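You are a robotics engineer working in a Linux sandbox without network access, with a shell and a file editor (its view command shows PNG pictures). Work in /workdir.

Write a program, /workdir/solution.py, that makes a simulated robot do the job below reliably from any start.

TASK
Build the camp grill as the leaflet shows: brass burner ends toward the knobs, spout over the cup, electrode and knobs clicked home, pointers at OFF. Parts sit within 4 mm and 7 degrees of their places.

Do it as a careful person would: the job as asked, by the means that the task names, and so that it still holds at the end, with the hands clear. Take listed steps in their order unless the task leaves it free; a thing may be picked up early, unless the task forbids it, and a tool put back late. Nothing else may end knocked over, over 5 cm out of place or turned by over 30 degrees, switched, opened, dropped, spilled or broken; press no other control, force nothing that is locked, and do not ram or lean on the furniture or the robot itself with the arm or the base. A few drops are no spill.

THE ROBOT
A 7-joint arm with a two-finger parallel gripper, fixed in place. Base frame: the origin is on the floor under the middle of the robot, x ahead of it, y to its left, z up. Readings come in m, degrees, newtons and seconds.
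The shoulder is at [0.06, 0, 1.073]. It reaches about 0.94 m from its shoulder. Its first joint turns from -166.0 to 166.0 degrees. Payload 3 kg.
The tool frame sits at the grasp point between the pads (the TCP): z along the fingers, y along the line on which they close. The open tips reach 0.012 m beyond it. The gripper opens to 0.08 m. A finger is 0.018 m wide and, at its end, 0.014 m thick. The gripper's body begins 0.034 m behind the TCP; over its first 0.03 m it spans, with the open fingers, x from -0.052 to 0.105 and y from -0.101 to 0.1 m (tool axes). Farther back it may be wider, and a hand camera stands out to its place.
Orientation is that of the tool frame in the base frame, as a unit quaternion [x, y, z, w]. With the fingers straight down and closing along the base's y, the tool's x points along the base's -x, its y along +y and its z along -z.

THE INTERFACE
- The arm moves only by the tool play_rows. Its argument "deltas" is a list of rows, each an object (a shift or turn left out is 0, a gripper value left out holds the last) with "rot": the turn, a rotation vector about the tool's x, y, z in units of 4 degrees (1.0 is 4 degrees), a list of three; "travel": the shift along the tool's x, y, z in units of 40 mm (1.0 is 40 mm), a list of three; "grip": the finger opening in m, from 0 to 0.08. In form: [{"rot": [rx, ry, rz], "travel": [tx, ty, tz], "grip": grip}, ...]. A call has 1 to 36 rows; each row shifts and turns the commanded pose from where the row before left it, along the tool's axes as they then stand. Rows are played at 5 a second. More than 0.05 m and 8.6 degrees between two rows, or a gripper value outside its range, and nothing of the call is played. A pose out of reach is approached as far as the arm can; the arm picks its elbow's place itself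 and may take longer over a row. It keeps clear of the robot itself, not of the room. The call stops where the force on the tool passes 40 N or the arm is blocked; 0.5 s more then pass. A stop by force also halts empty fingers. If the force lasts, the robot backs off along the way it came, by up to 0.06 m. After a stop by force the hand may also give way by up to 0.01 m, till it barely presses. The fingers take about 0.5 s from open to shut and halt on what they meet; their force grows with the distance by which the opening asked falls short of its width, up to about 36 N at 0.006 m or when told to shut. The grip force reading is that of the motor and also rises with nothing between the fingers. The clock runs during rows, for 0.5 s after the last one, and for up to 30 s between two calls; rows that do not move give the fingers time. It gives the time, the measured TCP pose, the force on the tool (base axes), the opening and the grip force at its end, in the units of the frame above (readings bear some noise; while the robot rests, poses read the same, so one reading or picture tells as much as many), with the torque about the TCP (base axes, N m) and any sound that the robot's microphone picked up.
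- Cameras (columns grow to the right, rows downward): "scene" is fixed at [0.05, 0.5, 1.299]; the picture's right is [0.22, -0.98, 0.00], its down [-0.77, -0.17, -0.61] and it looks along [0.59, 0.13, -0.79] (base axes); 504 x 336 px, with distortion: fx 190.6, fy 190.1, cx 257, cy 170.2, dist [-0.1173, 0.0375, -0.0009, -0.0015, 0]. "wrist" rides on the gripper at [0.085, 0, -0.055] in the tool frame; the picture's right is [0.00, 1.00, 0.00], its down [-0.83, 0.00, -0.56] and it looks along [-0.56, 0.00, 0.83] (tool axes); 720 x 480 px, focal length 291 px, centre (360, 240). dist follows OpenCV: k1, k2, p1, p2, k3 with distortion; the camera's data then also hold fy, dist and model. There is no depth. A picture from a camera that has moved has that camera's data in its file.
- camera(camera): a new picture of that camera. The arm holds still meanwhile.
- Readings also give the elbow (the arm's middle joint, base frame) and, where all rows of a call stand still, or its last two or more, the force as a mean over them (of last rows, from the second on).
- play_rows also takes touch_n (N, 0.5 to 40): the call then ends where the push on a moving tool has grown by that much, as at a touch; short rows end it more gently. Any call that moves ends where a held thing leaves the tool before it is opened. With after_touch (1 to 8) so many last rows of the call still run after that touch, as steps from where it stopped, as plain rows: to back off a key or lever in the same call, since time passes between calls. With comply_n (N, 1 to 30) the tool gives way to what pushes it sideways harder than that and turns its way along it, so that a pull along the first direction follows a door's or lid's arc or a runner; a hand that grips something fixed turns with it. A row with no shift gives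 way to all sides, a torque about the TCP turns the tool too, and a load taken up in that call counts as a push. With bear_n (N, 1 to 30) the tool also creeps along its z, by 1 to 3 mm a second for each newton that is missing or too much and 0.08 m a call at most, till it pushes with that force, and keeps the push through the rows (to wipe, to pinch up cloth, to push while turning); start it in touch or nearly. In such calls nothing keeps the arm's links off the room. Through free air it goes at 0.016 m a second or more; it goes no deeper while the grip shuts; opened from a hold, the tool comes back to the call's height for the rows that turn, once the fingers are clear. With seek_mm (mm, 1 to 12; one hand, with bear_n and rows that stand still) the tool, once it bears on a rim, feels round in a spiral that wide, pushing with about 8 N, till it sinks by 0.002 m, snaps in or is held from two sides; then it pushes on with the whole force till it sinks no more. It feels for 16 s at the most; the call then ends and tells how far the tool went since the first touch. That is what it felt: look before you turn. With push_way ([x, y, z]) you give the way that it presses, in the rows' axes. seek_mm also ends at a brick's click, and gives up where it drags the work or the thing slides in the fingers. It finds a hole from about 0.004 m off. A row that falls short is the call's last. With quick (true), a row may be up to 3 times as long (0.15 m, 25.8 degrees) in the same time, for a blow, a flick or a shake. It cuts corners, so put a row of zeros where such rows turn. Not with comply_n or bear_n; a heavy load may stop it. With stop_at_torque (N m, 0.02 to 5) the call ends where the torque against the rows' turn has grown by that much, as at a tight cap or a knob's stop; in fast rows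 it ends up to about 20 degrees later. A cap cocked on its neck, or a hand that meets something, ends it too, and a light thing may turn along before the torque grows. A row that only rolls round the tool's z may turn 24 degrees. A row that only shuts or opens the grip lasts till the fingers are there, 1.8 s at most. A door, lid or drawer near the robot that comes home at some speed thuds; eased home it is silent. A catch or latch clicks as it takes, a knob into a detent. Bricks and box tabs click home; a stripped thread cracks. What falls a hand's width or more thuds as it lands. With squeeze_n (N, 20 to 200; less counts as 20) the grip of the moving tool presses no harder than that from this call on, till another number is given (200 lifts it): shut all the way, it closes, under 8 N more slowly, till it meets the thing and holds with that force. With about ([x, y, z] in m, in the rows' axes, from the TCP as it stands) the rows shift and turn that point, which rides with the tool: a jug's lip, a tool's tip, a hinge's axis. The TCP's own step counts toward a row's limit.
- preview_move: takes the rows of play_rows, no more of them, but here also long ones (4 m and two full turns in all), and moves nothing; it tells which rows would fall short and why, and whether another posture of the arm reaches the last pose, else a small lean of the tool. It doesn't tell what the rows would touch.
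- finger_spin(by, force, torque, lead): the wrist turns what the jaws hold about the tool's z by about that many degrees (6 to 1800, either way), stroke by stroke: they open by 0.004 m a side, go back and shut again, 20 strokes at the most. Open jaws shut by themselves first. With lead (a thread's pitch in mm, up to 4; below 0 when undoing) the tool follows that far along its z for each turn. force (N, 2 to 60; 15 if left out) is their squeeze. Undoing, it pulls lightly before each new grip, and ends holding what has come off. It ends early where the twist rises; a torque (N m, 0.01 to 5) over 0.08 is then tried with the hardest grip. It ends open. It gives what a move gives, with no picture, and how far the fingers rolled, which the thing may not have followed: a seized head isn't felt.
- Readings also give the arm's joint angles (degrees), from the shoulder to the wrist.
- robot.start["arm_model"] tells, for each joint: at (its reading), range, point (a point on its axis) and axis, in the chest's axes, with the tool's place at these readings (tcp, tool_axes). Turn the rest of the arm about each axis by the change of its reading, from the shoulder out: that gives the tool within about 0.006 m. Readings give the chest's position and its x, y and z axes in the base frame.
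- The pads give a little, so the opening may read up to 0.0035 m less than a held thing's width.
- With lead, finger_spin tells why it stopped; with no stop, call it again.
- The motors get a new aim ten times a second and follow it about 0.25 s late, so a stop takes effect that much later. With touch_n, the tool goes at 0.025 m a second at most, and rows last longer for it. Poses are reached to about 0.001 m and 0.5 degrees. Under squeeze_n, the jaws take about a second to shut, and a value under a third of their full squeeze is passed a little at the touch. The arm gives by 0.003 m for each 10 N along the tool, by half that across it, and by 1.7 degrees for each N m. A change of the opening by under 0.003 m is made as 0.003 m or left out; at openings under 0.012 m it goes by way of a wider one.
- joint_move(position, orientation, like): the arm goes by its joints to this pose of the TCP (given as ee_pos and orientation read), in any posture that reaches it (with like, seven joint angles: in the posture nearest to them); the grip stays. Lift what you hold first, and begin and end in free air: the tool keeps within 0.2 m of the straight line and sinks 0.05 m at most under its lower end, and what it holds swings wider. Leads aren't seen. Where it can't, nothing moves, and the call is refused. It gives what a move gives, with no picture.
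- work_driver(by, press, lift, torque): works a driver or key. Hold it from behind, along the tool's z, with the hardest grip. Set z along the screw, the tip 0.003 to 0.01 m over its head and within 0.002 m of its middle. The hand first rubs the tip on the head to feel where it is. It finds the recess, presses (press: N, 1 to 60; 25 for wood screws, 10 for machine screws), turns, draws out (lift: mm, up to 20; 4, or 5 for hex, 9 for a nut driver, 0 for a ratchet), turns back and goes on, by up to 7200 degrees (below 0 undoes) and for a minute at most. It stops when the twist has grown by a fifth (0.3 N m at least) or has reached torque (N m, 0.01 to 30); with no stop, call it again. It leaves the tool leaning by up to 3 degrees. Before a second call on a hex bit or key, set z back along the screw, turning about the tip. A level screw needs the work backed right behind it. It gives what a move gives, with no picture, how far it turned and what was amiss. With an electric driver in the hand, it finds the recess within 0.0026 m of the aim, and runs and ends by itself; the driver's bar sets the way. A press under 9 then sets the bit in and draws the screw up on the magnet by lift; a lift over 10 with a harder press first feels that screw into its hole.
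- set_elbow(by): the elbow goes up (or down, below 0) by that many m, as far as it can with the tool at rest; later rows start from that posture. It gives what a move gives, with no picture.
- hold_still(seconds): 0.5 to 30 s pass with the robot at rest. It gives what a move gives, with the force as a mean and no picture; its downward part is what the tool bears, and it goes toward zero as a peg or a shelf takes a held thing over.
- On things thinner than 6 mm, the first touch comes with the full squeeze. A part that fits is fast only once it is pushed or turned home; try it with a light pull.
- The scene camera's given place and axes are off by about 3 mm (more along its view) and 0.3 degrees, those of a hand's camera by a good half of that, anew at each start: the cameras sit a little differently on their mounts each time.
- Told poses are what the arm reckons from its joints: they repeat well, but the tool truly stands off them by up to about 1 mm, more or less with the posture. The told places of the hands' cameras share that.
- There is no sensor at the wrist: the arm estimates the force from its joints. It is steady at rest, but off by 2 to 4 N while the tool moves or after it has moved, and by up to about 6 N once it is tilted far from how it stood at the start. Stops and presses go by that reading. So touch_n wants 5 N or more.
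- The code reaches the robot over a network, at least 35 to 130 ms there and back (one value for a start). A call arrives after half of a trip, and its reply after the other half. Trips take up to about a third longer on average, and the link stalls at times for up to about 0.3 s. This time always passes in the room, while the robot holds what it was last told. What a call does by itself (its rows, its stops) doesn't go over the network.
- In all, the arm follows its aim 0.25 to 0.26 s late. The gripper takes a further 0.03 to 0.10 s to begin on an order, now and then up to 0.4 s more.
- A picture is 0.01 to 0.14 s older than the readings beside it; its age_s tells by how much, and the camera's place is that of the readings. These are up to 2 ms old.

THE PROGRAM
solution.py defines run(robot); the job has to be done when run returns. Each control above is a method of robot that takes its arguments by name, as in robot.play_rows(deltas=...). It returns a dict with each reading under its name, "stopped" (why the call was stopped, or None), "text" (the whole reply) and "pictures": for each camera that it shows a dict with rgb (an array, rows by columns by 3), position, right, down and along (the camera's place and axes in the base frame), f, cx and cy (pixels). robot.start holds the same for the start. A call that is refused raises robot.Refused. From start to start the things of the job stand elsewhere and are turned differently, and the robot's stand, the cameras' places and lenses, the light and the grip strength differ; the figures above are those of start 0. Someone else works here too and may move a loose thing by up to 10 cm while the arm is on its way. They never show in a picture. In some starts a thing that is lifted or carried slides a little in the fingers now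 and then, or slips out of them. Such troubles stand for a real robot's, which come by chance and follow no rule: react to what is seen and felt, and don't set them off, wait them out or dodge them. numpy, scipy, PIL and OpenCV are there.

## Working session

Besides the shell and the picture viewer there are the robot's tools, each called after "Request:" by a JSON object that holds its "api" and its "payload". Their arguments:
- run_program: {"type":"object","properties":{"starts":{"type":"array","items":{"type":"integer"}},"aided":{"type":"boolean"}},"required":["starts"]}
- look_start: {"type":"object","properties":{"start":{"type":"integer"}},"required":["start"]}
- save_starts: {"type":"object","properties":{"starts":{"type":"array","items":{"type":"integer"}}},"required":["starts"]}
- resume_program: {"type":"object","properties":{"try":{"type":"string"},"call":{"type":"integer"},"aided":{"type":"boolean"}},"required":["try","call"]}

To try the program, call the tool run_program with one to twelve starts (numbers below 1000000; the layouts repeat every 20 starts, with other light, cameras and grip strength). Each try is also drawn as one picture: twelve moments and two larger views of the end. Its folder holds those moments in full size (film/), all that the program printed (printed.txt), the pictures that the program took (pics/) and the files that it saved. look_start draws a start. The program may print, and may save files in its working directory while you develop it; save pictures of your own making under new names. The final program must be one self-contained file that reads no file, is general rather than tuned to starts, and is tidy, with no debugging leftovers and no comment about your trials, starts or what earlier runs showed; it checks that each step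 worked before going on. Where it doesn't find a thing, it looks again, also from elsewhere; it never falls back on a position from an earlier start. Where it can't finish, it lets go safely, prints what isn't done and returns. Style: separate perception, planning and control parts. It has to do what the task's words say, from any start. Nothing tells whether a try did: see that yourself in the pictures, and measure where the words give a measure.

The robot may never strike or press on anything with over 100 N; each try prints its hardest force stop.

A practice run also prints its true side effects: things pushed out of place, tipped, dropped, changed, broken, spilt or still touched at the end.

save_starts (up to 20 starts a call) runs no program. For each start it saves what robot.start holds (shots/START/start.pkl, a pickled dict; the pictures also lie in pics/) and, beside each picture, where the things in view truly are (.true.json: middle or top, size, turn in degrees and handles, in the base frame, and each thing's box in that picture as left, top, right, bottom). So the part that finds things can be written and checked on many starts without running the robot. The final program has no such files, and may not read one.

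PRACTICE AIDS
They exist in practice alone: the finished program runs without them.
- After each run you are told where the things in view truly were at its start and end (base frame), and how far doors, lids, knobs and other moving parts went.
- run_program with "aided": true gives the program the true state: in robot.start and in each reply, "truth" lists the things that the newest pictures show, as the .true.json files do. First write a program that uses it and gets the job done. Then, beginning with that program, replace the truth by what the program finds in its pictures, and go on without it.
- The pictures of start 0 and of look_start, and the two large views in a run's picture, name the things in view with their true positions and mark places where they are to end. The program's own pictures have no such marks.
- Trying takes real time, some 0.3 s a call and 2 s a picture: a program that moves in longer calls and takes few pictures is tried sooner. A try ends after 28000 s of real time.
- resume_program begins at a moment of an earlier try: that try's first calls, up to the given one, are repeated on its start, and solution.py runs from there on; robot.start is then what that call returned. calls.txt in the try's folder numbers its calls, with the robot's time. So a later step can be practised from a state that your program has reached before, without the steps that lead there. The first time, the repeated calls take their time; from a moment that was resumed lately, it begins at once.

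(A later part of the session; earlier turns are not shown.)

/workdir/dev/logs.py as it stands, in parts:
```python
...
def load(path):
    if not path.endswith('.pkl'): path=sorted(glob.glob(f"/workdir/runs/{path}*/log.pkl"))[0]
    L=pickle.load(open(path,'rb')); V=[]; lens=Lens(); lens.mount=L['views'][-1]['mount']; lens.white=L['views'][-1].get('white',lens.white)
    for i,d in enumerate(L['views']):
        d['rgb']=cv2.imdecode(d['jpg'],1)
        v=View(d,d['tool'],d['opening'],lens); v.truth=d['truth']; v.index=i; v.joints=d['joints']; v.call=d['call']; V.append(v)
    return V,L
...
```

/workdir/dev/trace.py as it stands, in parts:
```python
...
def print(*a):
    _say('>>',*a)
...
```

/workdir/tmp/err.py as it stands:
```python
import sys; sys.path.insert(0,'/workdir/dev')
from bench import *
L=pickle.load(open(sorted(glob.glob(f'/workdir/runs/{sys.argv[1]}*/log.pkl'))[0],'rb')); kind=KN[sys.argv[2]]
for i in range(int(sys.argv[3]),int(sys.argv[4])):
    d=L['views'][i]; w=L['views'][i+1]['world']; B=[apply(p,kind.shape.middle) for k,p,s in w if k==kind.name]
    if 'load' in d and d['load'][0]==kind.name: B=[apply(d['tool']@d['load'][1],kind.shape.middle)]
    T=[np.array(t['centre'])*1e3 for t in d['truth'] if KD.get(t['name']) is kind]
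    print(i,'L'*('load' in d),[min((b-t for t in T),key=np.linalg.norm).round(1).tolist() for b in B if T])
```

Request:
{"api": "run_program", "payload": {"starts": [212,213,214,215,216,217,218,219,220,221,222,223], "aided": true}}

```text
start 212: the program ran to its end; ended at 830 s after 531 calls; force stops 0; side effects: none; picture: runs/043_start212/film.png
truly, at the start (base frame, m): camp grill firebox middle [0.314, 0.373, 0.781], turned -45.0 degrees; burner tube middle [0.444, 0.062, 0.752], turned -45.0 degrees; flame shield middle [0.523, 0.141, 0.753], turned -45.0 degrees; burner tube middle [0.48, 0.098, 0.752], turned -45.0 degrees; flame shield middle [0.573, 0.191, 0.753], turned -45.0 degrees; long wind guard middle [0.182, 0.712, 0.778], turned -45.0 degrees; short wind guard middle [0.624, 0.27, 0.778], turned -45.0 degrees; short wind guard middle [0.626, 0.216, 0.778], turned -45.0 degrees; small grease cup middle [0.047, 0.455, 0.762], turned -45.0 degrees; small cooking plate middle [0.089, 0.619, 0.759], turned -45.0 degrees; camp grill knob middle [-0.085, 0.587, 0.758], turned -45.0 degrees; camp grill knob middle [-0.02, 0.544, 0.758], turned 128.0 degrees; white spark electrode middle [-0.001, 0.503, 0.768], turned -45.0 degrees; camp grill plate tray middle [0.081, 0.612, 0.751], turned -45.0 degrees
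truly, at the end (base frame, m): camp grill firebox middle [0.314, 0.373, 0.781], turned -45.0 degrees; long wind guard middle [0.377, 0.473, 0.834], turned -45.0 degrees; short wind guard middle [0.397, 0.313, 0.834], turned 45.0 degrees; short wind guard middle [0.217, 0.495, 0.834], turned 45.0 degrees; small grease cup middle [0.224, 0.322, 0.787], turned -45.0 degrees; small cooking plate middle [0.301, 0.4, 0.829], turned -45.0 degrees; camp grill knob middle [0.456, 0.319, 0.816], turned -45.0 degrees; camp grill knob middle [0.392, 0.256, 0.816], turned -45.0 degrees; camp grill leaflet middle [0.487, 0.643, 0.873], turned -41.0 degrees; burner tray middle [0.538, 0.156, 0.751], turned -45.0 degrees; camp grill plate tray middle [0.082, 0.612, 0.751], turned -45.0 degrees
grill is built

start 213: the program ran to its end; ended at 825 s after 528 calls; force stops 0; side effects: none; picture: runs/043_start213/film.png
truly, at the start (base frame, m): camp grill firebox middle [0.398, 0.333, 0.781], turned -134.0 degrees; burner tube middle [0.515, 0.062, 0.752], turned -45.0 degrees; flame shield middle [0.594, 0.141, 0.753], turned -45.0 degrees; burner tube middle [0.551, 0.098, 0.752], turned -45.0 degrees; flame shield middle [0.644, 0.191, 0.753], turned -45.0 degrees; long wind guard middle [0.253, 0.712, 0.778], turned -45.0 degrees; short wind guard middle [0.694, 0.27, 0.778], turned -45.0 degrees; short wind guard middle [0.697, 0.216, 0.778], turned -45.0 degrees; small grease cup middle [0.118, 0.455, 0.762], turned -45.0 degrees; small cooking plate middle [0.16, 0.619, 0.759], turned -45.0 degrees; camp grill knob middle [-0.014, 0.587, 0.758], turned -45.0 degrees; camp grill knob middle [0.031, 0.542, 0.758], turned -45.0 degrees; white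 spark electrode middle [0.07, 0.503, 0.768], turned -45.0 degrees; burner tray middle [0.608, 0.155, 0.751], turned -45.0 degrees; camp grill leaflet middle [0.685, 0.517, 0.873], turned -52.0 degrees
truly, at the end (base frame, m): camp grill firebox middle [0.398, 0.333, 0.781], turned -133.0 degrees; long wind guard middle [0.5, 0.272, 0.834], turned -133.0 degrees; short wind guard middle [0.341, 0.248, 0.834], turned -43.0 degrees; short wind guard middle [0.518, 0.433, 0.834], turned -43.0 degrees; small grease cup middle [0.343, 0.421, 0.787], turned -134.0 degrees; small cooking plate middle [0.423, 0.345, 0.829], turned -133.0 degrees; camp grill knob middle [0.283, 0.251, 0.816], turned -134.0 degrees; camp grill knob middle [0.348, 0.189, 0.816], turned -134.0 degrees; burner tray middle [0.608, 0.155, 0.751], turned -45.0 degrees; camp grill leaflet middle [0.685, 0.517, 0.873], turned -52.0 degrees; camp grill plate tray middle [0.152, 0.611, 0.751], turned -45.0 degrees
grill is built

start 214: the program ran to its end; ended at 916 s after 583 calls; force stops 0; side effects: none; picture: runs/043_start214/film.png
truly, at the start (base frame, m): camp grill firebox middle [0.32, 0.385, 0.781], turned -41.0 degrees; burner tube middle [0.479, 0.097, 0.752], turned -45.0 degrees; flame shield middle [0.559, 0.177, 0.753], turned -45.0 degrees; burner tube middle [0.516, 0.134, 0.752], turned -45.0 degrees; flame shield middle [0.608, 0.226, 0.753], turned -45.0 degrees; long wind guard middle [0.22, 0.748, 0.778], turned -45.0 degrees; short wind guard middle [0.659, 0.305, 0.778], turned -45.0 degrees; short wind guard middle [0.661, 0.251, 0.778], turned -45.0 degrees; small grease cup middle [0.084, 0.492, 0.762], turned -45.0 degrees; small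 cooking plate middle [0.126, 0.656, 0.759], turned -45.0 degrees; camp grill knob middle [-0.048, 0.625, 0.758], turned -45.0 degrees; camp grill knob middle [-0.003, 0.579, 0.758], turned -45.0 degrees; white spark electrode middle [0.039, 0.562, 0.75], turned 28.0 degrees
truly, at the end (base frame, m): camp grill firebox middle [0.32, 0.385, 0.781], turned -41.0 degrees; long wind guard middle [0.376, 0.49, 0.834], turned -41.0 degrees; short wind guard middle [0.408, 0.331, 0.834], turned 49.0 degrees; short wind guard middle [0.216, 0.501, 0.834], turned 49.0 degrees; small grease cup middle [0.232, 0.328, 0.787], turned -41.0 degrees; small cooking plate middle [0.306, 0.41, 0.829], turned -41.0 degrees; camp grill knob middle [0.405, 0.273, 0.816], turned -41.0 degrees; camp grill knob middle [0.465, 0.341, 0.816], turned -41.0 degrees; camp grill leaflet middle [0.62, 0.579, 0.873], turned -49.0 degrees; burner tray middle [0.574, 0.191, 0.751], turned -45.0 degrees; camp grill plate tray middle [0.118, 0.648, 0.751], turned -45.0 degrees
electrode down | grill is built

start 215: the program ran to its end; ended at 948 s after 621 calls; force stops 0; side effects: none; picture: runs/043_start215/film.png
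truly, at the start (base frame, m): camp grill firebox middle [0.439, 0.434, 0.781], turned -44.0 degrees; burner tube middle [0.56, 0.13, 0.752], turned -45.0 degrees; flame shield middle [0.665, 0.212, 0.753], turned -45.0 degrees; burner tube middle [0.622, 0.169, 0.752], turned -45.0 degrees; flame shield middle [0.714, 0.261, 0.753], turned -45.0 degrees; long wind guard middle [0.323, 0.783, 0.778], turned -45.0 degrees; short wind guard middle [0.765, 0.34, 0.778], turned -45.0 degrees; short wind guard middle [0.767, 0.286, 0.778], turned -45.0 degrees; small grease cup middle [0.189, 0.525, 0.762], turned -45.0 degrees; small cooking plate middle [0.231, 0.69, 0.759], turned -45.0 degrees; camp grill knob middle [0.057, 0.658, 0.758], turned -45.0 degrees; camp grill knob middle [0.102, 0.612, 0.758], turned -45.0 degrees; white spark electrode middle [0.17, 0.58, 0.75], turned 58.0 degrees; camp grill plate tray middle [0.223, 0.682, 0.751], turned -45.0 degrees
truly, at the end (base frame, m): camp grill firebox middle [0.439, 0.434, 0.781], turned -44.0 degrees; long wind guard middle [0.5, 0.536, 0.834], turned -44.0 degrees; short wind guard middle [0.524, 0.377, 0.834], turned 47.0 degrees; short wind guard middle [0.34, 0.554, 0.834], turned 46.0 degrees; small grease cup middle [0.35, 0.38, 0.787], turned -44.0 degrees; small cooking plate middle [0.426, 0.461, 0.829], turned -44.0 degrees; camp grill knob middle [0.582, 0.384, 0.816], turned -44.0 degrees; camp grill knob middle [0.52, 0.319, 0.816], turned -44.0 degrees; camp grill leaflet middle [0.758, 0.583, 0.873], turned -51.0 degrees; burner tray middle [0.678, 0.225, 0.751], turned -45.0 degrees; camp grill plate tray middle [0.223, 0.682, 0.751], turned -45.0 degrees
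electrode down | burner down | grill is built

start 216: the program ran to its end; ended at 1079 s after 633 calls; force stops 0; side effects: none; picture: runs/043_start216/film.png
truly, at the start (base frame, m): camp grill firebox middle [0.34, 0.337, 0.781], turned -46.0 degrees; burner tube middle [0.479, 0.027, 0.752], turned -45.0 degrees; flame shield middle [0.559, 0.106, 0.753], turned -45.0 degrees; burner tube middle [0.515, 0.063, 0.752], turned -45.0 degrees; flame shield middle [0.608, 0.155, 0.753], turned -45.0 degrees; long wind guard middle [0.217, 0.677, 0.778], turned -45.0 degrees; short wind guard middle [0.659, 0.235, 0.778], turned -45.0 degrees; short wind guard middle [0.661, 0.18, 0.778], turned -45.0 degrees; small grease cup middle [0.083, 0.419, 0.762], turned -45.0 degrees; small cooking plate middle [0.125, 0.584, 0.759], turned -45.0 degrees; camp grill knob middle [-0.049, 0.552, 0.758], turned -45.0 degrees; camp grill knob middle [-0.004, 0.506, 0.758], turned -45.0 degrees; white spark electrode middle [0.052, 0.488, 0.75], turned -5.0 degrees; burner tray middle [0.573, 0.12, 0.751], turned -45.0 degrees
truly, at the end (base frame, m): camp grill firebox middle [0.34, 0.337, 0.781], turned -46.0 degrees; long wind guard middle [0.404, 0.437, 0.834], turned -46.0 degrees; short wind guard middle [0.423, 0.277, 0.834], turned 45.0 degrees; short wind guard middle [0.243, 0.46, 0.835], turned 44.0 degrees; small grease cup middle [0.249, 0.286, 0.787], turned -46.0 degrees; small cooking plate middle [0.328, 0.362, 0.829], turned -46.0 degrees; camp grill knob middle [0.481, 0.282, 0.816], turned -46.0 degrees; camp grill knob middle [0.417, 0.219, 0.816], turned -46.0 degrees; camp grill leaflet middle [0.631, 0.511, 0.873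], turned -47.0 degrees; burner tray middle [0.574, 0.121, 0.751], turned -45.0 degrees; camp grill plate tray middle [0.117, 0.576, 0.751], turned -45.0 degrees
electrode down | a part slipped from fingers | grill is built

start 217: the program ran to its end; ended at 948 s after 574 calls; force stops 1, the hardest at 40 N; side effects: none; picture: runs/043_start217/film.png
truly, at the start (base frame, m): camp grill firebox middle [0.338, 0.35, 0.781], turned -45.0 degrees; burner tube middle [0.479, 0.027, 0.752], turned -45.0 degrees; flame shield middle [0.559, 0.106, 0.753], turned -45.0 degrees; burner tube middle [0.515, 0.063, 0.752], turned -45.0 degrees; flame shield middle [0.608, 0.155, 0.753], turned -45.0 degrees; long wind guard middle [0.217, 0.677, 0.778], turned -45.0 degrees; short wind guard middle [0.659, 0.235, 0.778], turned -45.0 degrees; short wind guard middle [0.661, 0.18, 0.778], turned -45.0 degrees; small grease cup middle [0.083, 0.419, 0.762], turned -45.0 degrees; small cooking plate middle [0.125, 0.584, 0.759], turned -45.0 degrees; camp grill knob middle [-0.053, 0.566, 0.758], turned 100.0 degrees; camp grill knob middle [0.013, 0.508, 0.758], turned -24.0 degrees; white spark electrode middle [0.035, 0.467, 0.768], turned -45.0 degrees; burner tray middle [0.573, 0.12, 0.751], turned -45.0 degrees; camp grill leaflet middle [0.578, 0.552, 0.873], turned -43.0 degrees
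truly, at the end (base frame, m): camp grill firebox middle [0.338, 0.35, 0.781], turned -45.0 degrees; long wind guard middle [0.4, 0.452, 0.834], turned -45.0 degrees; short wind guard middle [0.422, 0.291, 0.834], turned 45.0 degrees; short wind guard middle [0.24, 0.472, 0.834], turned 45.0 degrees; small grease cup middle [0.248, 0.298, 0.787], turned 135.0 degrees; small cooking plate middle [0.325, 0.376, 0.829], turned -45.0 degrees; camp grill knob middle [0.48, 0.297, 0.816], turned -45.0 degrees; camp grill knob middle [0.416, 0.233, 0.816], turned -45.0 degrees; camp grill leaflet middle [0.578, 0.552, 0.873], turned -43.0 degrees; camp grill plate tray middle [0.117, 0.576, 0.751], turned -45.0 degrees; burner tray middle [0.573, 0.12, 0.751], turned -45.0 degrees
grease cup amiss | grill is built

start 218: the program ran to its end; ended at 808 s after 530 calls; force stops 0; side effects: none; picture: runs/043_start218/film.png
truly, at the start (base frame, m): camp grill firebox middle [0.453, 0.271, 0.781], turned -142.0 degrees; burner tube middle [0.585, -0.009, 0.752], turned -45.0 degrees; flame shield middle [0.665, 0.071, 0.753], turned -45.0 degrees; burner tube middle [0.622, 0.027, 0.752], turned -45.0 degrees; flame shield middle [0.714, 0.12, 0.753], turned -45.0 degrees; long wind guard middle [0.323, 0.641, 0.778], turned -45.0 degrees; short wind guard middle [0.765, 0.199, 0.778], turned -45.0 degrees; short wind guard middle [0.767, 0.145, 0.778], turned -45.0 degrees; small grease cup middle [0.189, 0.384, 0.762], turned -45.0 degrees; small cooking plate middle [0.231, 0.549, 0.759], turned -45.0 degrees; camp grill knob middle [0.057, 0.516, 0.758], turned -45.0 degrees; camp grill knob middle [0.102, 0.471, 0.758], turned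 -45.0 degrees; white spark electrode middle [0.141, 0.432, 0.768], turned -45.0 degrees; burner tray middle [0.679, 0.085, 0.751], turned -45.0 degrees; camp grill leaflet middle [0.713, 0.521, 0.873], turned -55.0 degrees
truly, at the end (base frame, m): camp grill firebox middle [0.453, 0.271, 0.781], turned -142.0 degrees; long wind guard middle [0.545, 0.197, 0.834], turned -142.0 degrees; short wind guard middle [0.586, 0.352, 0.834], turned -52.0 degrees; short wind guard middle [0.384, 0.194, 0.835], turned -52.0 degrees; small grease cup middle [0.412, 0.367, 0.787], turned -142.0 degrees; small cooking plate middle [0.48, 0.28, 0.829], turned -142.0 degrees; camp grill knob middle [0.383, 0.137, 0.816], turned -142.0 degrees; camp grill knob middle [0.327, 0.208, 0.816], turned -142.0 degrees; burner tray middle [0.678, 0.084, 0.751], turned -45.0 degrees; camp grill leaflet middle [0.713, 0.521, 0.873], turned -55.0 degrees; camp grill plate tray middle [0.223, 0.541, 0.751], turned -45.0 degrees
grill is built

start 219: the program ran to its end; ended at 923 s after 590 calls; force stops 0; side effects: none; picture: runs/043_start219/film.png
truly, at the start (base frame, m): camp grill firebox middle [0.311, 0.38, 0.781], turned -46.0 degrees; burner tube middle [0.444, 0.062, 0.752], turned -45.0 degrees; flame shield middle [0.523, 0.141, 0.753], turned -45.0 degrees; burner tube middle [0.48, 0.098, 0.752], turned -45.0 degrees; flame shield middle [0.573, 0.191, 0.753], turned -45.0 degrees; long wind guard middle [0.182, 0.712, 0.778], turned -45.0 degrees; short wind guard middle [0.624, 0.27, 0.778], turned -45.0 degrees; short wind guard middle [0.626, 0.216, 0.778], turned -45.0 degrees; small grease cup middle [0.047, 0.455, 0.762], turned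 -45.0 degrees; small cooking plate middle [0.089, 0.619, 0.759], turned -45.0 degrees; camp grill knob middle [-0.085, 0.587, 0.758], turned -45.0 degrees; camp grill knob middle [-0.04, 0.542, 0.758], turned -45.0 degrees; white spark electrode middle [0.018, 0.516, 0.75], turned 92.0 degrees; burner tray middle [0.537, 0.156, 0.751], turned -45.0 degrees
truly, at the end (base frame, m): camp grill firebox middle [0.311, 0.38, 0.781], turned -46.0 degrees; long wind guard middle [0.375, 0.48, 0.834], turned -46.0 degrees; short wind guard middle [0.393, 0.319, 0.834], turned 44.0 degrees; short wind guard middle [0.216, 0.504, 0.834], turned 44.0 degrees; small grease cup middle [0.22, 0.33, 0.787], turned -46.0 degrees; small cooking plate middle [0.299, 0.406, 0.829], turned -46.0 degrees; camp grill knob middle [0.387, 0.262, 0.816], turned -46.0 degrees; camp grill knob middle [0.452, 0.324, 0.816], turned -46.0 degrees; camp grill leaflet middle [0.553, 0.603, 0.873], turned -40.0 degrees; burner tray middle [0.538, 0.156, 0.751], turned -45.0 degrees; camp grill plate tray middle [0.081, 0.61, 0.751], turned -45.0 degrees
electrode down | grill is built

start 220: the program ran to its end; ended at 1091 s after 666 calls; force stops 0; side effects: none; picture: runs/043_start220/film.png
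truly, at the start (base frame, m): camp grill firebox middle [0.476, 0.411, 0.781], turned -140.0 degrees; burner tube middle [0.621, 0.097, 0.752], turned -45.0 degrees; flame shield middle [0.7, 0.177, 0.753], turned -45.0 degrees; burner tube middle [0.657, 0.134, 0.752], turned -45.0 degrees; flame shield middle [0.75, 0.226, 0.753], turned -45.0 degrees; long wind guard middle [0.359, 0.747, 0.778], turned -45.0 degrees; short wind guard middle [0.801, 0.305, 0.778], turned -45.0 degrees; short wind guard middle [0.803, 0.251, 0.778], turned -45.0 degrees; small grease cup middle [0.224, 0.49, 0.762], turned -45.0 degrees; small cooking plate middle [0.266, 0.655, 0.759], turned -45.0 degrees; camp grill knob middle [0.092, 0.622, 0.758], turned -45.0 degrees; camp grill knob middle [0.137, 0.577, 0.758], turned -45.0 degrees; white spark electrode middle [0.161, 0.538, 0.75], turned 22.0 degrees; camp grill plate tray middle [0.258, 0.647, 0.751], turned -45.0 degrees
truly, at the end (base frame, m): camp grill firebox middle [0.474, 0.489, 0.781], turned -142.0 degrees; long wind guard middle [0.566, 0.414, 0.834], turned -142.0 degrees; short wind guard middle [0.406, 0.412, 0.834], turned 128.0 degrees; short wind guard middle [0.607, 0.57, 0.834], turned -52.0 degrees; small grease cup middle [0.434, 0.585, 0.787], turned 37.0 degrees; small cooking plate middle [0.5, 0.498, 0.829], turned -142.0 degrees; camp grill knob middle [0.348, 0.425, 0.816], turned -142.0 degrees; camp grill leaflet middle [0.672, 0.665, 0.873], turned -39.0 degrees; camp grill plate tray middle [0.258, 0.647, 0.751], turned -45.0 degrees; burner tray middle [0.713, 0.19, 0.751], turned -45.0 degrees
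knob down | electrode down | electrode down | grill is built

start 221: the program ran to its end; ended at 1002 s after 647 calls; force stops 0; side effects: none; picture: runs/043_start221/film.png
truly, at the start (base frame, m): camp grill firebox middle [0.445, 0.368, 0.781], turned -47.0 degrees; burner tube middle [0.585, 0.062, 0.752], turned -45.0 degrees; flame shield middle [0.665, 0.141, 0.753], turned -45.0 degrees; burner tube middle [0.622, 0.098, 0.752], turned -45.0 degrees; flame shield middle [0.714, 0.191, 0.753], turned -45.0 degrees; long wind guard middle [0.323, 0.712, 0.778], turned -45.0 degrees; short wind guard middle [0.765, 0.27, 0.778], turned -45.0 degrees; short wind guard middle [0.767, 0.216, 0.778], turned -45.0 degrees; small grease cup middle [0.189, 0.455, 0.762], turned -45.0 degrees; small cooking plate middle [0.231, 0.619, 0.759], turned -45.0 degrees; camp grill knob middle [0.057, 0.587, 0.758], turned -45.0 degrees; camp grill knob middle [0.105, 0.56, 0.758], turned -39.0 degrees; white spark electrode middle [0.147, 0.521, 0.75], turned -145.0 degrees; camp grill plate tray middle [0.223, 0.612, 0.751], turned -45.0 degrees
truly, at the end (base frame, m): camp grill firebox middle [0.445, 0.368, 0.781], turned -47.0 degrees; long wind guard middle [0.511, 0.468, 0.834], turned -47.0 degrees; short wind guard middle [0.527, 0.307, 0.834], turned 43.0 degrees; short wind guard middle [0.352, 0.493, 0.834], turned 43.0 degrees; small grease cup middle [0.353, 0.319, 0.787], turned -47.0 degrees; small cooking plate middle [0.434, 0.395, 0.829], turned -47.0 degrees; camp grill knob middle [0.585, 0.311, 0.816], turned -47.0 degrees; camp grill knob middle [0.52, 0.249, 0.816], turned -47.0 degrees; camp grill leaflet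 middle [0.76, 0.533, 0.873], turned -37.0 degrees; burner tray middle [0.679, 0.156, 0.751], turned -45.0 degrees; camp grill plate tray middle [0.223, 0.612, 0.751], turned -45.0 degrees
electrode down | long  amiss | grill is built

start 222: the program ran to its end; ended at 1002 s after 620 calls; force stops 0; side effects: none; picture: runs/043_start222/film.png
truly, at the start (base frame, m): camp grill firebox middle [0.364, 0.297, 0.781], turned -43.0 degrees; burner tube middle [0.515, -0.008, 0.752], turned -45.0 degrees; flame shield middle [0.594, 0.071, 0.753], turned -45.0 degrees; burner tube middle [0.551, 0.028, 0.752], turned -45.0 degrees; flame shield middle [0.643, 0.12, 0.753], turned -45.0 degrees; long wind guard middle [0.248, 0.644, 0.778], turned -44.0 degrees; short wind guard middle [0.694, 0.199, 0.778], turned -45.0 degrees; short wind guard middle [0.697, 0.145, 0.778], turned -45.0 degrees; small grease cup middle [0.118, 0.385, 0.762], turned -44.0 degrees; small cooking plate middle [0.063, 0.624, 0.761], turned -46.0 degrees; camp grill knob middle [-0.016, 0.515, 0.758], turned -44.0 degrees; camp grill knob middle [0.029, 0.471, 0.758], turned -44.0 degrees; white spark electrode middle [0.064, 0.412, 0.75], turned -147.0 degrees; camp grill leaflet middle [0.627, 0.523, 0.873], turned -50.0 degrees
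truly, at the end (base frame, m): camp grill firebox middle [0.364, 0.297, 0.781], turned -43.0 degrees; long wind guard middle [0.422, 0.399, 0.835], turned -43.0 degrees; short wind guard middle [0.45, 0.241, 0.834], turned -133.0 degrees; short wind guard middle [0.263, 0.415, 0.834], turned 47.0 degrees; small grease cup middle [0.275, 0.242, 0.787], turned -43.0 degrees; small cooking plate middle [0.351, 0.322, 0.829], turned -43.0 degrees; camp grill knob middle [0.507, 0.248, 0.816], turned -43.0 degrees; camp grill knob middle [0.446, 0.183, 0.816], turned -43.0 degrees; camp grill leaflet middle [0.627, 0.523, 0.873], turned -50.0 degrees; burner tray middle [0.608, 0.084, 0.751], turned -45.0 degrees; camp grill plate tray middle [0.149, 0.542, 0.751], turned -44.0 degrees
electrode down | electrode down | grill is built

start 223: the program ran to its end; ended at 849 s after 546 calls; force stops 0; side effects: none; picture: runs/043_start223/film.png
truly, at the start (base frame, m): camp grill firebox middle [0.456, 0.449, 0.781], turned 139.0 degrees; burner tube middle [0.586, 0.133, 0.752], turned -45.0 degrees; flame shield middle [0.665, 0.212, 0.753], turned -45.0 degrees; burner tube middle [0.622, 0.169, 0.752], turned -45.0 degrees; flame shield middle [0.714, 0.261, 0.753], turned -45.0 degrees; long wind guard middle [0.323, 0.783, 0.778], turned -45.0 degrees; short wind guard middle [0.765, 0.341, 0.778], turned -45.0 degrees; short wind guard middle [0.767, 0.286, 0.778], turned -45.0 degrees; small grease cup middle [0.189, 0.525, 0.762], turned -45.0 degrees; small cooking plate middle [0.231, 0.69, 0.759], turned -45.0 degrees; camp grill knob middle [0.057, 0.658, 0.758], turned -45.0 degrees; camp grill knob middle [0.102, 0.612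, 0.758], turned -45.0 degrees; white spark electrode middle [0.141, 0.573, 0.768], turned -45.0 degrees; camp grill plate tray middle [0.223, 0.682, 0.751], turned -45.0 degrees
truly, at the end (base frame, m): camp grill firebox middle [0.456, 0.449, 0.781], turned 138.0 degrees; short wind guard middle [0.56, 0.332, 0.835], turned 49.0 degrees; short wind guard middle [0.368, 0.502, 0.834], turned 48.0 degrees; small grease cup middle [0.542, 0.506, 0.787], turned -42.0 degrees; small cooking plate middle [0.469, 0.424, 0.829], turned 139.0 degrees; camp grill knob middle [0.37, 0.561, 0.816], turned 139.0 degrees; camp grill knob middle [0.311, 0.494, 0.816], turned 139.0 degrees; camp grill leaflet middle [0.744, 0.607, 0.873], turned -37.0 degrees; burner tray middle [0.679, 0.226, 0.751], turned -45.0 degrees; camp grill plate tray middle [0.223, 0.682, 0.751], turned -45.0 degrees
grill is built
```

```bash
cd /workdir && grep -n -B12 -A6 "grease cup is not" runs/043_start217/trace.txt | cut -c1-170 | head -40; grep -n "stopped" runs/043_start217/calls.txt | head; echo; grep -n -B8 -A3 "guard is not" runs/043_start221/trace.txt | cut -c1-170 | head -24; echo; grep -B4 -A4 "slipped from" runs/043_start216/trace.txt | cut -c1-150 | head -14; grep "seat \(long\|knob\)" runs/043_start22[03]/trace.txt
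```

```text
106-[231|v42] hold 0.68 [ 0.   0.  -0.5 -0.1  0.  -0. ] o39.5 F [0.2 1.8 2.4]
107-[231|v42] refit firebox 0.65 [ 0.   0.1 -0.1  0.  -0.   0. ] z740.1
108-[235|v42] sink -5 err [-0.2  0.3  0.2] [ 0.1  0.  -0.2] F [-1.1 -0.4  2.7] stopped in row 5: the force on
109-[235|v42] lower True short 0.2 clicks 1
110-[240|v43] refit firebox 0.71 [ 0.2 -0.1 -0.   0.  -0.  -0. ] z740.1
111-[240|v43] refit flame shield 0.74 [-0.2  0.  -0.2  0.   0.   0. ] z792.2
112-[240|v43] >> flame shield in place
113-[240|v43] seat flame shield [-0.3  0.1  0.1]
114-[240|v43] plan grease cup ('0.6 o69.2 w55.2', array([ 0.,  0., 31.]), 'h44', 'p10', None, ('firebox', 0, 0))
115-[244|v44] refit grease cup 0.86 [-1.2 -0.2  0.  -0.   0.   1.1] z744.0
116-[244|v44] plan grease cup ('0.6 o69.2 w55.2', array([ 0.,  0., 31.]), 'h45', 'p10', None, ('firebox', 0, 0))
117-[248|v45] refit grease cup 0.48 [ 0.  -0.  -0.1  0.  -0.  -0. ] z743.9
118:[248|v45] >> the grease cup is not where it should be
119:[248|v45] RECOVER the grease cup is not where it should be None [ 83.2 418.1 810.5] None
120-[263|v47] q [ 67  -2  25 148 -17  39 -56]
121-[265|v48] refit firebox 0.68 [ 0.6  0.2 -0.1  0.  -0.  -0. ] z740.0
122-[265|v48] refit plate tray 0.62 [ 0.1  0.1 -0.3  0.  -0.   0. ] z739.2
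123-[265|v48] refit cooking plate 0.73 [-0.1  0.2 -0.6  0.   0.   0.1] z743.2
124-[265|v48] refit grease cup 0.25 [0. 0. 0. 0. 0. 0.] z743.9
125-[265|v48] refit grease cup 0.25 [0. 0. 0. 0. 0. 0.] z743.9

245-[471|v82] hold 0.84 [-0.1  0.   0.1 -0.  -0.1 -0. ] o2.0 F [ 1.2  0.3 -0.6]
246-[471|v82] refit firebox 0.60 [-0.1  0.2  0.1 -0.   0.  -0. ] z739.7
247-[472|v82] guide [-0.1 -0.5 -0.1 -0.3 -0.  -0. ] F [-0.9 -0.4 -1.9] None
248-[474|v82] sink -5 err [-0.2 -0.1  0.7] [ 0.2 -0.  -0.1] F [-1.1 -0.2  0.2] stopped in row 6: the force on
249-[474|v82] lower True short 0.7 clicks 3
250-[476|v83] hold 0.85 [ 0.1  0.  -0.   0.  -0.1  0. ] o2.0 F [-1.  -0.6 -0.3]
251-[481|v84] refit firebox 0.62 [ 0.1 -0.4  0.1  0.   0.   0. ] z739.8
252-[485|v85] refit long wind guard 0.60 [ 0.5 -5.5 -5.2 -4.5 -0.5  0. ] z795.1
253:[485|v85] >> the long wind guard is not where it should be
254:[485|v85] RECOVER the long wind guard is not where it should be None [467.3 424.8 951.4] None
255-[501|v88] refit firebox 0.62 [-0.1  0.4 -0.2 -0.  -0.  -0. ] z739.6
256-[501|v88] refit leaflet 0.71 [ 0.1 -0.2  0.  -0.   0.  -0.1] z740.3
257-[501|v88] refit plate tray 0.74 [ 0.2  0.6 -0.1  0.   0.  -0.1] z739.8

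[203|v37] sink 6 err [0.3 0.1 6.9] [0.3 0.1 0.2] F [2.2 2.2 0.8] None
[205|v37] sink 0 err [ 0.6 -0.1 -0.1] [-0.  -0.4 -0.2] F [2.8 1.  0.2] None
[207|v37] closed o39.6 F [ 2.3 -1.2  0.5]
[210|v38] hold 0.77 [-0.  -0.   1.9 -0.2 -0.1  0.2] o39.6 F [ 0.7  0.6 -2.7]
[212|v38] >> a part slipped from the fingers
[212|v38] RECOVER a part slipped from the fingers None [458.4 258.5 848.9] stopped in row 14: the held thing left the tool; the commanded pose is now 
[228|v41] stray flame shield [('0.76', array([496.2, 202.1, 793.7]), '134 21'), ('0.29', array([359.2, 412.1, 783.5]), '134 20'), ('0.06', array([581.
[240|v44] stray flame shield [('0.74', array([496.1, 202.2, 793.6]), '134 21')] TRUE [([0.497, 0.202, 0.794], -46.0, 21), ([0.608, 0.155, 0.753], -45.
[240|v44] refit firebox 0.79 [ 0.1 -0.4 -0.1 -0.   0.  -0. ] z740.2
[240|v44] refit leaflet 0.75 [ 1.  -0.1 -0.  -0.  -0.   0.1] z740.1
runs/043_start220/trace.txt:[448|v81] seat knob [ 0.4  0.3 -0.1]
runs/043_start220/trace.txt:[484|v87] seat knob [0.8 0.  0.6]
runs/043_start220/trace.txt:[568|v103] seat long wind guard [-0.3  0.1  0.2]
runs/043_start223/trace.txt:[326|v55] seat knob [-0.2 -0.8 -0.7]
runs/043_start223/trace.txt:[365|v61] seat knob [ 1.2 -0.5  0.6]
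runs/043_start223/trace.txt:[452|v77] seat long wind guard [-0.5  0.4  1.1]
```

```bash
cd /workdir && python3 - <<'E'
import pickle
L=pickle.load(open('runs/043_start217/log.pkl','rb'))
for i,(n,kw,r) in enumerate(L['calls']):
    if r.get('stopped') and 'passed' in str(r['stopped']) or (r.get('stopped') and '40' in str(r['stopped'])): print(i+1,n,len(kw.get('deltas',[])),{k:v for k,v in kw.items() if k!='deltas'},r['stopped'][:150],r['ee_pos'],r['contact_force'])
E
sed -n 126,160p runs/043_start217/trace.txt | cut -c1-190; echo; sed -n 258,285p runs/043_start221/trace.txt | grep -E "long|>>" | cut -c1-150; cd dev; OMP_NUM_THREADS=1 python3 ../tmp/err.py 043_start221 "long wind guard" 83 95 | cut -c1-100
```

```text
390 play_rows 1 {} stopped in row 1: the force on the tool passed its limit at 40 N (the readings are from after the stop); the commanded pose is now the measured one [0.4797, 0.2966, 0.8309] [-0.3, 0.5, 1.3]
[265|v48] refit knob 0.69 [ 0.1  0.3 -0.4  0.   0.   1.2] z743.6
[265|v48] refit knob 0.65 [-0.1 -0.3 -0.2  0.   0.   0.3] z743.8
[265|v48] refit electrode 0.81 [ 0.1 -0.2 -0.   0.   0.  -0.1] z762.3
[265|v48] refit flame shield 0.80 [ 0.  -0.4 -0.2  0.   0.   0. ] z791.9
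[265|v48] stray grease cup [('0.66', array([110.9, 431.1, 764.2]), '134 2'), ('0.64', array([-92.1, 522.1, 747. ]), '-45 68'), ('0.55', array([-26.4, 456. , 746.6]), '-45 68')] TRUE [([0.11,
[276|v50] q [  38   13   42  144   -3   36 -141]
[278|v51] stray grease cup [('0.69', array([110.5, 432.2, 762.5]), '135 2')] TRUE [([0.11, 0.433, 0.762], -45.0, 0)]
[278|v51] plan grease cup ('1.3 o69.2 w55.2', array([ 0.,  0., 31.]), 'h-135', 'p11', None, ('firebox', 0, 0))
[281|v51] q [  42    2   39  155  -26   16 -120]
[283|v52] refit grease cup 0.69 [ 0.  -0.1 -0.  -0.   0.  -0.5] z744.6
[283|v52] plan grease cup ('1.3 o69.2 w55.2', array([ 0.,  0., 31.]), 'h-135', 'p11', None, ('firebox', 0, 0))
[288|v53] refit grease cup 0.71 [ 0.4 -0.1  0.1  0.   0.  -0.4] z744.7
[288|v53] plan grease cup ('1.3 o69.2 w55.2', array([ 0.,  0., 31.]), 'h-136', 'p11', None, ('firebox', 0, 0))
[291|v53] sink 6 err [-0.4 -0.7  5.7] [-0.   0.   0.1] F [-1.  -0.1 -0.1] None
[293|v53] sink 0 err [-0.3  0.4  0.4] [ 0.2 -0.  -0.4] F [-0.6  0.6 -0.5] None
[295|v53] closed o55.9 F [-0.4  1.1 -0.8]
[298|v54] hold 0.61 [ 0.2 -0.3  0.1 -0.1 -0.3  0.2] o55.9 F [ 0.2  0.4 -0.2]
[302|v55] hold 0.71 [-0.   0.2 -0.  -0.2 -1.6  0.2] o55.9 F [-1.2 -0.3 -0.3]
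[302|v55] refit firebox 0.67 [-0.2 -0.3  0.3 -0.  -0.   0. ] z740.3
[304|v55] sink 26 err [-0.1  0.3 25.6] [ 0.2  0.1 -0.1] F [-0.3  2.3 -0.5] None
[306|v56] hold 0.79 [ 0.   0.   0.  -0.1 -0.   0.1] o55.9 F [-0.4  2.3 -0.5]
[306|v56] refit firebox 0.65 [-0.2 -0.1  0.   0.  -0.   0. ] z740.4
[310|v56] sink -5 err [-0.6  0.3  0.4] [-0.1 -0.1  0.2] F [0.4 2.6 0.4] stopped in row 6: the force on
[310|v56] lower True short 0.4 clicks 1
[315|v57] refit firebox 0.70 [-0.2  0.1  0.  -0.  -0.   0. ] z740.4
[315|v57] refit grease cup 0.86 [ 0.9  0.   0.   0.  -0.  -0.2] z769.7
[315|v57] >> grease cup in place
[315|v57] seat grease cup [ 0.4 -0.3  0.3]
[315|v57] plan knob ('0.2 o25.0 w11.0', array([ 0. ,  0. , 31.8]), 'h155', 'p0', None, ('firebox', 0, 0))
[318|v57] q [ 57  15  37 135 -17  34 -48]
[320|v58] refit knob 0.73 [ 0.  -0.1  0.  -0.  -0.   0.5] z743.7
[320|v58] plan knob ('0.2 o25.0 w11.0', array([ 0. ,  0. , 31.8]), 'h156', 'p0', None, ('firebox', 0, 0))
[325|v59] refit knob 0.69 [ 0.1  0.2  0.3 -0.  -0.   0.2] z744.0
[325|v59] plan knob ('0.2 o25.0 w11.0', array([ 0. ,  0. , 31.8]), 'h156', 'p0', None, ('firebox', 0, 0))
[328|v59] sink 6 err [0.  0.1 6.5] [0.1 0.2 0.2] F [-0.3  0.4  0.1] None

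[501|v88] refit long wind guard 0.58 [ 0.  -0.8  5.6  1.6  0.3  0.1] z800.5
[509|v90] refit long wind guard 0.70 [-0.2  0.1  0.1  0.   0.  -0. ] z800.6
[509|v90] plan long wind guard ('0.3 o16.8 w2.8', array([ 0.,  0., 61.]), 'h133', 'p12', None, ('firebox', 0, 0))
[514|v91] refit long wind guard 0.92 [ 0.3 -0.5  0.2 -0.   0.  -0.1] z800.9
[514|v91] plan long wind guard ('0.3 o16.8 w2.8', array([ 0.,  0., 61.]), 'h133', 'p12', None, ('firebox', 0, 0))
[519|v92] refit long wind guard 0.83 [-0.2  0.1 -0.  -0.   0.   0. ] z800.9
[519|v92] plan long wind guard ('0.3 o16.8 w2.8', array([ 0.,  0., 61.]), 'h133', 'p12', None, ('firebox', 0, 0))
83 L [[0.1, 0.2, -0.7]]
84  [[1.1, 1.2, -0.7]]
85  [[-0.8, -0.9, -6.0]]
86  [[-0.8, -0.9, -6.0]]
87  [[-0.8, -0.9, -6.0]]
88  [[-1.4, -1.7, -0.5]]
89  [[-1.4, -1.7, -0.5]]
90  [[-1.7, -1.6, -0.4]]
91  [[-1.8, -2.1, -0.2]]
92  []
93 L [[-0.1, 0.2, 0.0]]
94 L [[-0.6, 0.3, -0.0]]
```

```bash
cd /workdir && python3 - <<'E'
import pickle
L=pickle.load(open('runs/043_start217/log.pkl','rb'))
for i in range(384,395):
    n,kw,r=L['calls'][i]
    print(i+1,n,len(kw.get('deltas',[])),{k:v for k,v in kw.items() if k not in('deltas','push_way')},[d.get('travel') for d in kw.get('deltas',[])][:1],str(r.get('stopped'))[:50],r.get('ee_pos'),r.get('contact_force'),r.get('gripper_width'),[l for l in r['text'].split('\n') if 'sound' in l or 'click' in l][:1])
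E
cat src/70_arm.py
```

```text
385 play_rows 3 {'touch_n': 7} [[-0.0014629875733618292, 0.0035741479125391607, 0.027003420664919987]] None [0.4795, 0.2963, 0.8478] [0.4, 1.1, 1.2] 0.011 []
386 play_rows 7 {'touch_n': 7} [[0.0004135962607414001, 0.0011254884196262084, 0.04334458502216876]] None [0.4793, 0.2963, 0.8356] [-0.5, 0.9, 0.5] 0.011 []
387 play_rows 7 {'touch_n': 7} [[-0.0003102575254445128, 0.001254100852864326, 0.028357150241660634]] stopped in row 6: the force on the tool changed by [0.48, 0.2965, 0.8342] [-0.8, 0.9, 0.8] 0.011 []
388 play_rows 8 {'bear_n': 25} [None] None [0.4797, 0.2967, 0.8329] [-7.3, -4.2, 24.0] 0.011 []
389 play_rows 1 {} [[-0.00020224897862348713, 0.0004904256309117728, -0.1874992495399681]] None [0.4797, 0.2967, 0.8329] [-1.2, 0.0, 5.0] 0.011 []
390 play_rows 1 {} [None] stopped in row 1: the force on the tool passed its [0.4797, 0.2966, 0.8309] [-0.3, 0.5, 1.3] 0.016 []
391 play_rows 8 {} [[-0.0001729958811537813, 0.0, -0.09374984038613263]] None [0.4789, 0.2961, 0.8903] [-0.9, 1.0, 0.9] 0.016 []
392 play_rows 1 {} [None] None [0.4789, 0.2961, 0.8903] [-0.6, 1.0, 1.0] 0.0802 []
393 hold_still 0 {'seconds': 0.5} [] None [0.4789, 0.2961, 0.8903] [-0.8, 1.1, 1.1] 0.0802 []
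394 camera 0 {'camera': 'wrist'} [] None None None None []
395 preview_move 26 {} [[0.0, 0.0, 0.0]] None None None None []
# ----------------------------------------------------------------------------
# Control: the robot's tools in mm and degrees
# ----------------------------------------------------------------------------

class Trouble(Exception):
    """A step did not go as it should."""


class Dropped(Trouble):
    """The held thing left the fingers."""


def row_between(a, b):
    twist = to_twist(inverse(a) @ b)
    return {"travel": (twist[:3] / 40).tolist(), "rot": (twist[3:] / 4).tolist()}


class Arm:
    """Moves the tool along poses, works the fingers and takes pictures."""

    def __init__(self, robot):
        self.robot = robot
        self.kinematics = Kinematics(robot.start["arm_model"], robot.start["chest position"])
        self.lens = Lens()
        self.camera_offsets = []
        self.clicks = 0
        self._note(robot.start)

    def _note(self, reply):
        self.reply = reply
        rotation = Rotation.from_quat(reply["orientation"]).as_matrix()
        self.pose = frame(rotation, 1000 * np.array(reply["ee_pos"]))
        self.joints = np.array(reply["joint angles"], float)
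        self.opening = 1000 * reply["gripper_width"]
        self.force = np.array(reply["contact_force"], float)
        self.stopped = reply["stopped"]
        self.clicks += any(sound in str(reply.get("heard")) for sound in ("click", "snap"))

    def play(self, rows, **options):
        """Plays the rows; tells whether they ran to their end."""
        for first in range(0, len(rows), 36):
            self._note(self.robot.play_rows(deltas=rows[first:first + 36], **options))
            if "left the tool" in str(self.stopped):
                raise Dropped("a part slipped from the fingers")
            if self.stopped:
                return False
        return True

    def rows(self, poses, step, start=None):
        """Rows of at most step mm through the poses."""
        rows, last = [], self.pose if start is None else start
        for pose in poses:
            distance, angle = gap(last, pose)
            count = int(max(distance / step, angle / 8.3)) + 1
            between = [blend(last, pose, k / count) for k in range(count + 1)]
            rows += [row_between(a, b) for a, b in zip(between[:-1], between[1:])]
            last = pose
        return rows

    def move(self, pose, step=20.0, **options):
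        return self.play(self.rows([pose], step), **options)

    def can_follow(self, poses):
        rows = [row_between(a, b) for a, b in zip([self.pose, *poses], poses)]
        return "row" not in str(self.robot.preview_move(deltas=rows).get("would fall short"))

    def take_route(self, route, goal):
        """Up to the route, along it and down to the goal, with a pause at each corner."""
        rise, fall = (abs(a[2, 3] - b[2, 3]) > 3 for a, b in ((self.pose, route[0]), (route[-1], goal)))
        return self.play(self.rows(route[:1], 18) + [{}] * int(rise) + self.rows(route[1:], 35, route[0])
                         + [{}] * int(fall) + self.rows([goal], 18, route[-1]))

    def raise_elbow(self):
        self._note(self.robot.set_elbow(by=0.25))

    def take_usual_posture(self):
        """Comes back to the tool's present pose by way of the joints."""
        like = self.kinematics.solve([self.pose])[0][0].tolist()
        position, orientation = self.reply["ee_pos"], self.reply["orientation"]
        self._note(self.robot.joint_move(position=position, orientation=orientation, like=like))

    def set_fingers(self, opening, **options):
        self.play([{"grip": float(np.clip(opening, 0, 80)) / 1000}], **options)

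    def rest(self, seconds=0.5):
        self._note(self.robot.hold_still(seconds=seconds))

    def look(self):
        """A wrist picture. Its camera data tell the tool's pose more finely than the readings."""
        self.rest()
        picture = self.robot.camera(camera="wrist")["pictures"]["wrist"]
        axes = np.array([picture["right"], picture["down"], picture["along"]]).T
        camera = frame(Rotation.from_matrix(axes).as_matrix(), 1000 * np.array(picture["position"]))
        tool = camera @ inverse(NOMINAL_MOUNT)
        self.camera_offsets.append(tool[:3, 3] - self.pose[:3, 3])
        self.pose = shift(*-np.mean(self.camera_offsets, 0)) @ tool
        return View(picture, self.pose, self.opening, self.lens)
```

```bash
cd /workdir && python3 - <<'E'
import pickle,glob,numpy as np
R=[];N=0
for f in sorted(glob.glob('runs/04[03]*/log.pkl')):
    C=pickle.load(open(f,'rb'))['calls']
    for i,(n,kw,r) in enumerate(C):
        if kw.get('bear_n')==25 and C[i+1][1].get('bear_n') is None and 'grip' in C[i+2][1].get('deltas',[{}])[0]:
            a,b=C[i+1][2],C[i+2][2]
            R.append((r['contact_force'][2],a['contact_force'][2],(a['ee_pos'][2]-r['ee_pos'][2])*1e3,(b['ee_pos'][2]-a['ee_pos'][2])*1e3,r['gripper_width']*1e3,bool(kw.get('seek_mm'))))
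R=np.array(R); np.set_printoptions(precision=1,suppress=True); print(len(R)); print(np.percentile(R,[0,10,50,90,100],axis=0))
E
```

```text
53
[[21.9 -0.8 -0.1 -2.  10.9  0. ]
 [23.4  4.6  0.  -0.1 11.   0. ]
 [24.7  7.8  0.  -0.1 11.2  0. ]
 [25.9  9.7  0.   0.  12.3  0. ]
 [26.3 12.3  0.   0.  12.5  0. ]]
```

```bash
cd /workdir && python3 - <<'E'
import pickle,glob,numpy as np
R=[];N=0
for f in sorted(glob.glob('runs/04[03]*/log.pkl')):
    C=pickle.load(open(f,'rb'))['calls']
    for i,(n,kw,r) in enumerate(C):
        if kw.get('bear_n')==25 and C[i+1][1].get('bear_n') is None and 'grip' in C[i+2][1].get('deltas',[{}])[0]:
            a,b,c=C[i+1][2],C[i+2][2],C[i+3][2]
            R.append((r['contact_force'][2],a['contact_force'][2],b['contact_force'][2],c['contact_force'][2],(b['ee_pos'][2]-a['ee_pos'][2])*1e3,(c['ee_pos'][2]-b['ee_pos'][2])*1e3,r['ee_pos'][2]*1e3,(r['ee_pos'][2]-C[i-1][2]['ee_pos'][2])*1e3,r['gripper_width']*1e3))
R=np.array(R); np.set_printoptions(precision=1,suppress=True)
for m in (R[:,-1]<11.6,R[:,-1]>=11.6): print(m.sum()); print(np.percentile(R[m],[0,10,50,90,100],axis=0))
E
```

```text
35
[[ 23.1  -0.8  -2.5  -2.4  -2.   54.  832.3 -11.   10.9]
 [ 23.6   3.   -1.3  -2.   -0.1  54.8 832.8  -2.4  10.9]
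 [ 24.7   7.5   0.4  -0.7   0.   56.7 833.5  -1.4  11.2]
 [ 26.1  10.    1.4   0.8   0.   59.7 834.3  -1.2  11.3]
 [ 26.3  12.3   2.3   1.5   0.   61.8 836.8  -1.   11.4]]
18
[[ 21.9   5.9  -2.5  -2.5  -0.9  55.3 790.   -3.9  12. ]
 [ 22.7   6.1  -0.9  -1.9  -0.1  55.5 790.3  -1.8  12.1]
 [ 24.4   7.8   0.2  -0.2  -0.1  56.8 790.8  -1.4  12.2]
 [ 25.5   8.7   1.6   0.8   0.   58.  792.1  -1.2  12.4]
 [ 25.6   9.    2.5   1.7   0.   59.2 797.2  -1.2  12.5]]
```

```bash
cd /workdir && cat tmp/q_small.py tmp/q_guards.py; ls tmp/q_*; ls tmp/cases | wc -l; cd dev; python3 - <<'E'
import pickle,glob,os
for f in sorted(glob.glob('/workdir/tmp/cases/*.pkl')):
    n=pickle.load(open(f,'rb'))
    if 'shield' in n['kind']: print(os.path.basename(f)[:-4],n['truth']['tilt'],n['truth']['centre'],end=' | ')
E
cat pb.py | head -40
```

```text
DROP_CHANCE={'electrode':1,'burner':1,'flame shield':1,'grease cup':1,'knob':1}
KINDS=(ELECTRODE,BURNER,SHIELD,CUP,KNOB)
DROP_CHANCE={'long wind guard':1,'short wind guard':1}
KINDS=(PLATE,LONG_GUARD,SHORT_GUARD)
tmp/q_col.py
tmp/q_guards.py
tmp/q_plate.py
tmp/q_res.py
tmp/q_small.py
147
026_13_2 30 [0.535, 0.212, 0.798] | 026_13_3 157 [0.56, 0.165, 0.758] | 026_13_4 157 [0.42, 0.376, 0.801] | 026_16_2 38 [0.517, 0.167, 0.795] | 026_16_3 0 [0.568, 0.114, 0.753] | 026_18_3 0 [0.457, 0.31, 0.801] | 026_18_4 0 [0.672, 0.077, 0.753] | 027_0_2 159 [0.621, 0.237, 0.772] | 027_12_3 11 [0.387, 0.28, 0.819] | 027_12_4 162 [0.495, 0.226, 0.788] | 027_15_0 157 [0.547, 0.288, 0.762] | 027_15_1 6 [0.522, 0.384, 0.823] | 027_17_3 17 [0.369, 0.401, 0.801] | 027_17_4 153 [0.338, 0.363, 0.797] | 027_1_3 1 [0.539, 0.33, 0.824] | 027_1_4 17 [0.625, 0.208, 0.787] | 027_6_3 0 [0.544, 0.35, 0.801] | 027_6_4 25 [0.641, 0.211, 0.802] | 027_7_3 156 [0.757, 0.106, 0.753]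 | 027_8_3 18 [0.527, 0.145, 0.801] | 028_1_3 20 [0.608, 0.231, 0.793] | 028_1_4 0 [0.674, 0.149, 0.753] | 028_3_3 19 [0.532, 0.398, 0.806] | 028_3_4 4 [0.652, 0.254, 0.762] | 028_5_3 0 [0.629, 0.106, 0.753] | 028_5_4 0 [0.447, 0.413, 0.801] | 028_8_3 0 [0.402, 0.305, 0.801] | 028_8_4 0 [0.636, 0.044, 0.753] | # pb.py [pattern...] : plans for the fallen parts of the saved cases, in a world as it would be at that step
from bench import *
def staged(W,kind):
    fb=W.one(FIREBOX)
    for k in ORDER[:ORDER.index(kind)]:
        W.things=[t for t in W.things if t.kind is not k]+[Thing(k,fb.pose@s,i) for i,s in enumerate(k.seats)]
    W.things=[t for t in W.things if not(t.kind is kind and t.seat is None and (tilt_of(t.pose)>3 or t in W.lying_on(fb)))]
    W.things=[t for t in W.things if not(t.kind.grips and t.seat is None and t.kind is not ELECTRODE and (tilt_of(t.pose)>3 or t in W.lying_on(fb)))]
    return W
def settled(kind,pose):
    r=max(kind.rests,key=lambda r:(pose[:3,:3]@r[2,:3])[2]); top=pose[:3,:3]@r[2,:3]; low=apply(pose,kind.shape.hull)[:,2].min(); m=apply(pose,kind.shape.middle)
    return shift(*m[:2])@resting_on(low,kind.shape,turn(*unit(np.cross(top,UP))*np.degrees(np.arccos(min(1,top[2]))))@pose)
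def play(P,W,t,show=True):
    out=[]
    for _ in range(5):
        h=not is_roomy(P.seating(t)) and P.hindrance(t)
        if h: out.append('clear '+h.kind.name[:4]); W.things.remove(h); continue
        p=P.best_plan(t)
        if p is None: return out+['NOGRIP']
        tool=t.pose@p.grip.tool
        if p.way is not None:
            end=t.pose@p.way[-1]; out.append('slide%.0f'%gap(t.pose,end)[0]); t.pose=end
            t.pose=come_to_rest(t.kind,end); t.pose[2,3]-=P.relief(t).room(t.pose,t.kind.shape.skin(14),0)[0][0]
            continue
        out.append('flip '*bool(p.swing)+'%s(%.1f w%.0f+%.0f p%.0f)'%('seat' if p.place.seat is not None else p.place.host.kind.name[:7]+'%.0f'%tilt_of(p.place.pose),p.cost,p.grip.width,p.opening-p.grip.width,180-tilt_of(tool)))
        if p.place.seat is not None: return out
        t.pose=p.place.pose if p.place.host.kind is FIREBOX else shift(z=(p.place.host.pose@shift(z=p.place.host.kind.floor))[2,3]-apply(p.place.pose,t.kind.shape.hull)[:,2].min())@settled(t.kind,p.place.pose)
    return out+['LOOP']
def setup(name):
    n=pickle.load(open(f'/workdir/tmp/cases/{name}.pkl','rb')); kind=KN[n['kind']]
    W=World(); W.things=[Thing(KN[k],p,s) for k,p,s in n['world']]; staged(W,kind)
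    t=Thing(kind,pickle.load(open(f'/workdir/tmp/true/{name}.pkl','rb')))
    if kind.round: t.pose=max(turned_alike(kind,t.pose,2),key=lambda p:p[2,1])
    W.things=[o for o in W.things if not(o.kind is kind and overlap(kind.shape,o.pose,t.pose))]+[t]
    return n,W,Planner(Kinematics(*n['arm']),W),t
def one(name):
    n,W,P,t=setup(name); t0=time.process_time(); s=f"{name:9s} {t.kind.name[:5]} T{n['truth']['tilt']:<3d} {apply(inverse(W.one(FIREBOX).pose),t.middle).round().astype(int).tolist()} "
    if crowded(t.kind.shape,t.pose,W.others(t)): return s+'crowded'
    return s+' '.join(play(P,W,t))+' %.0fs'%(time.process_time()-t0)
if __name__=='__main__':
```

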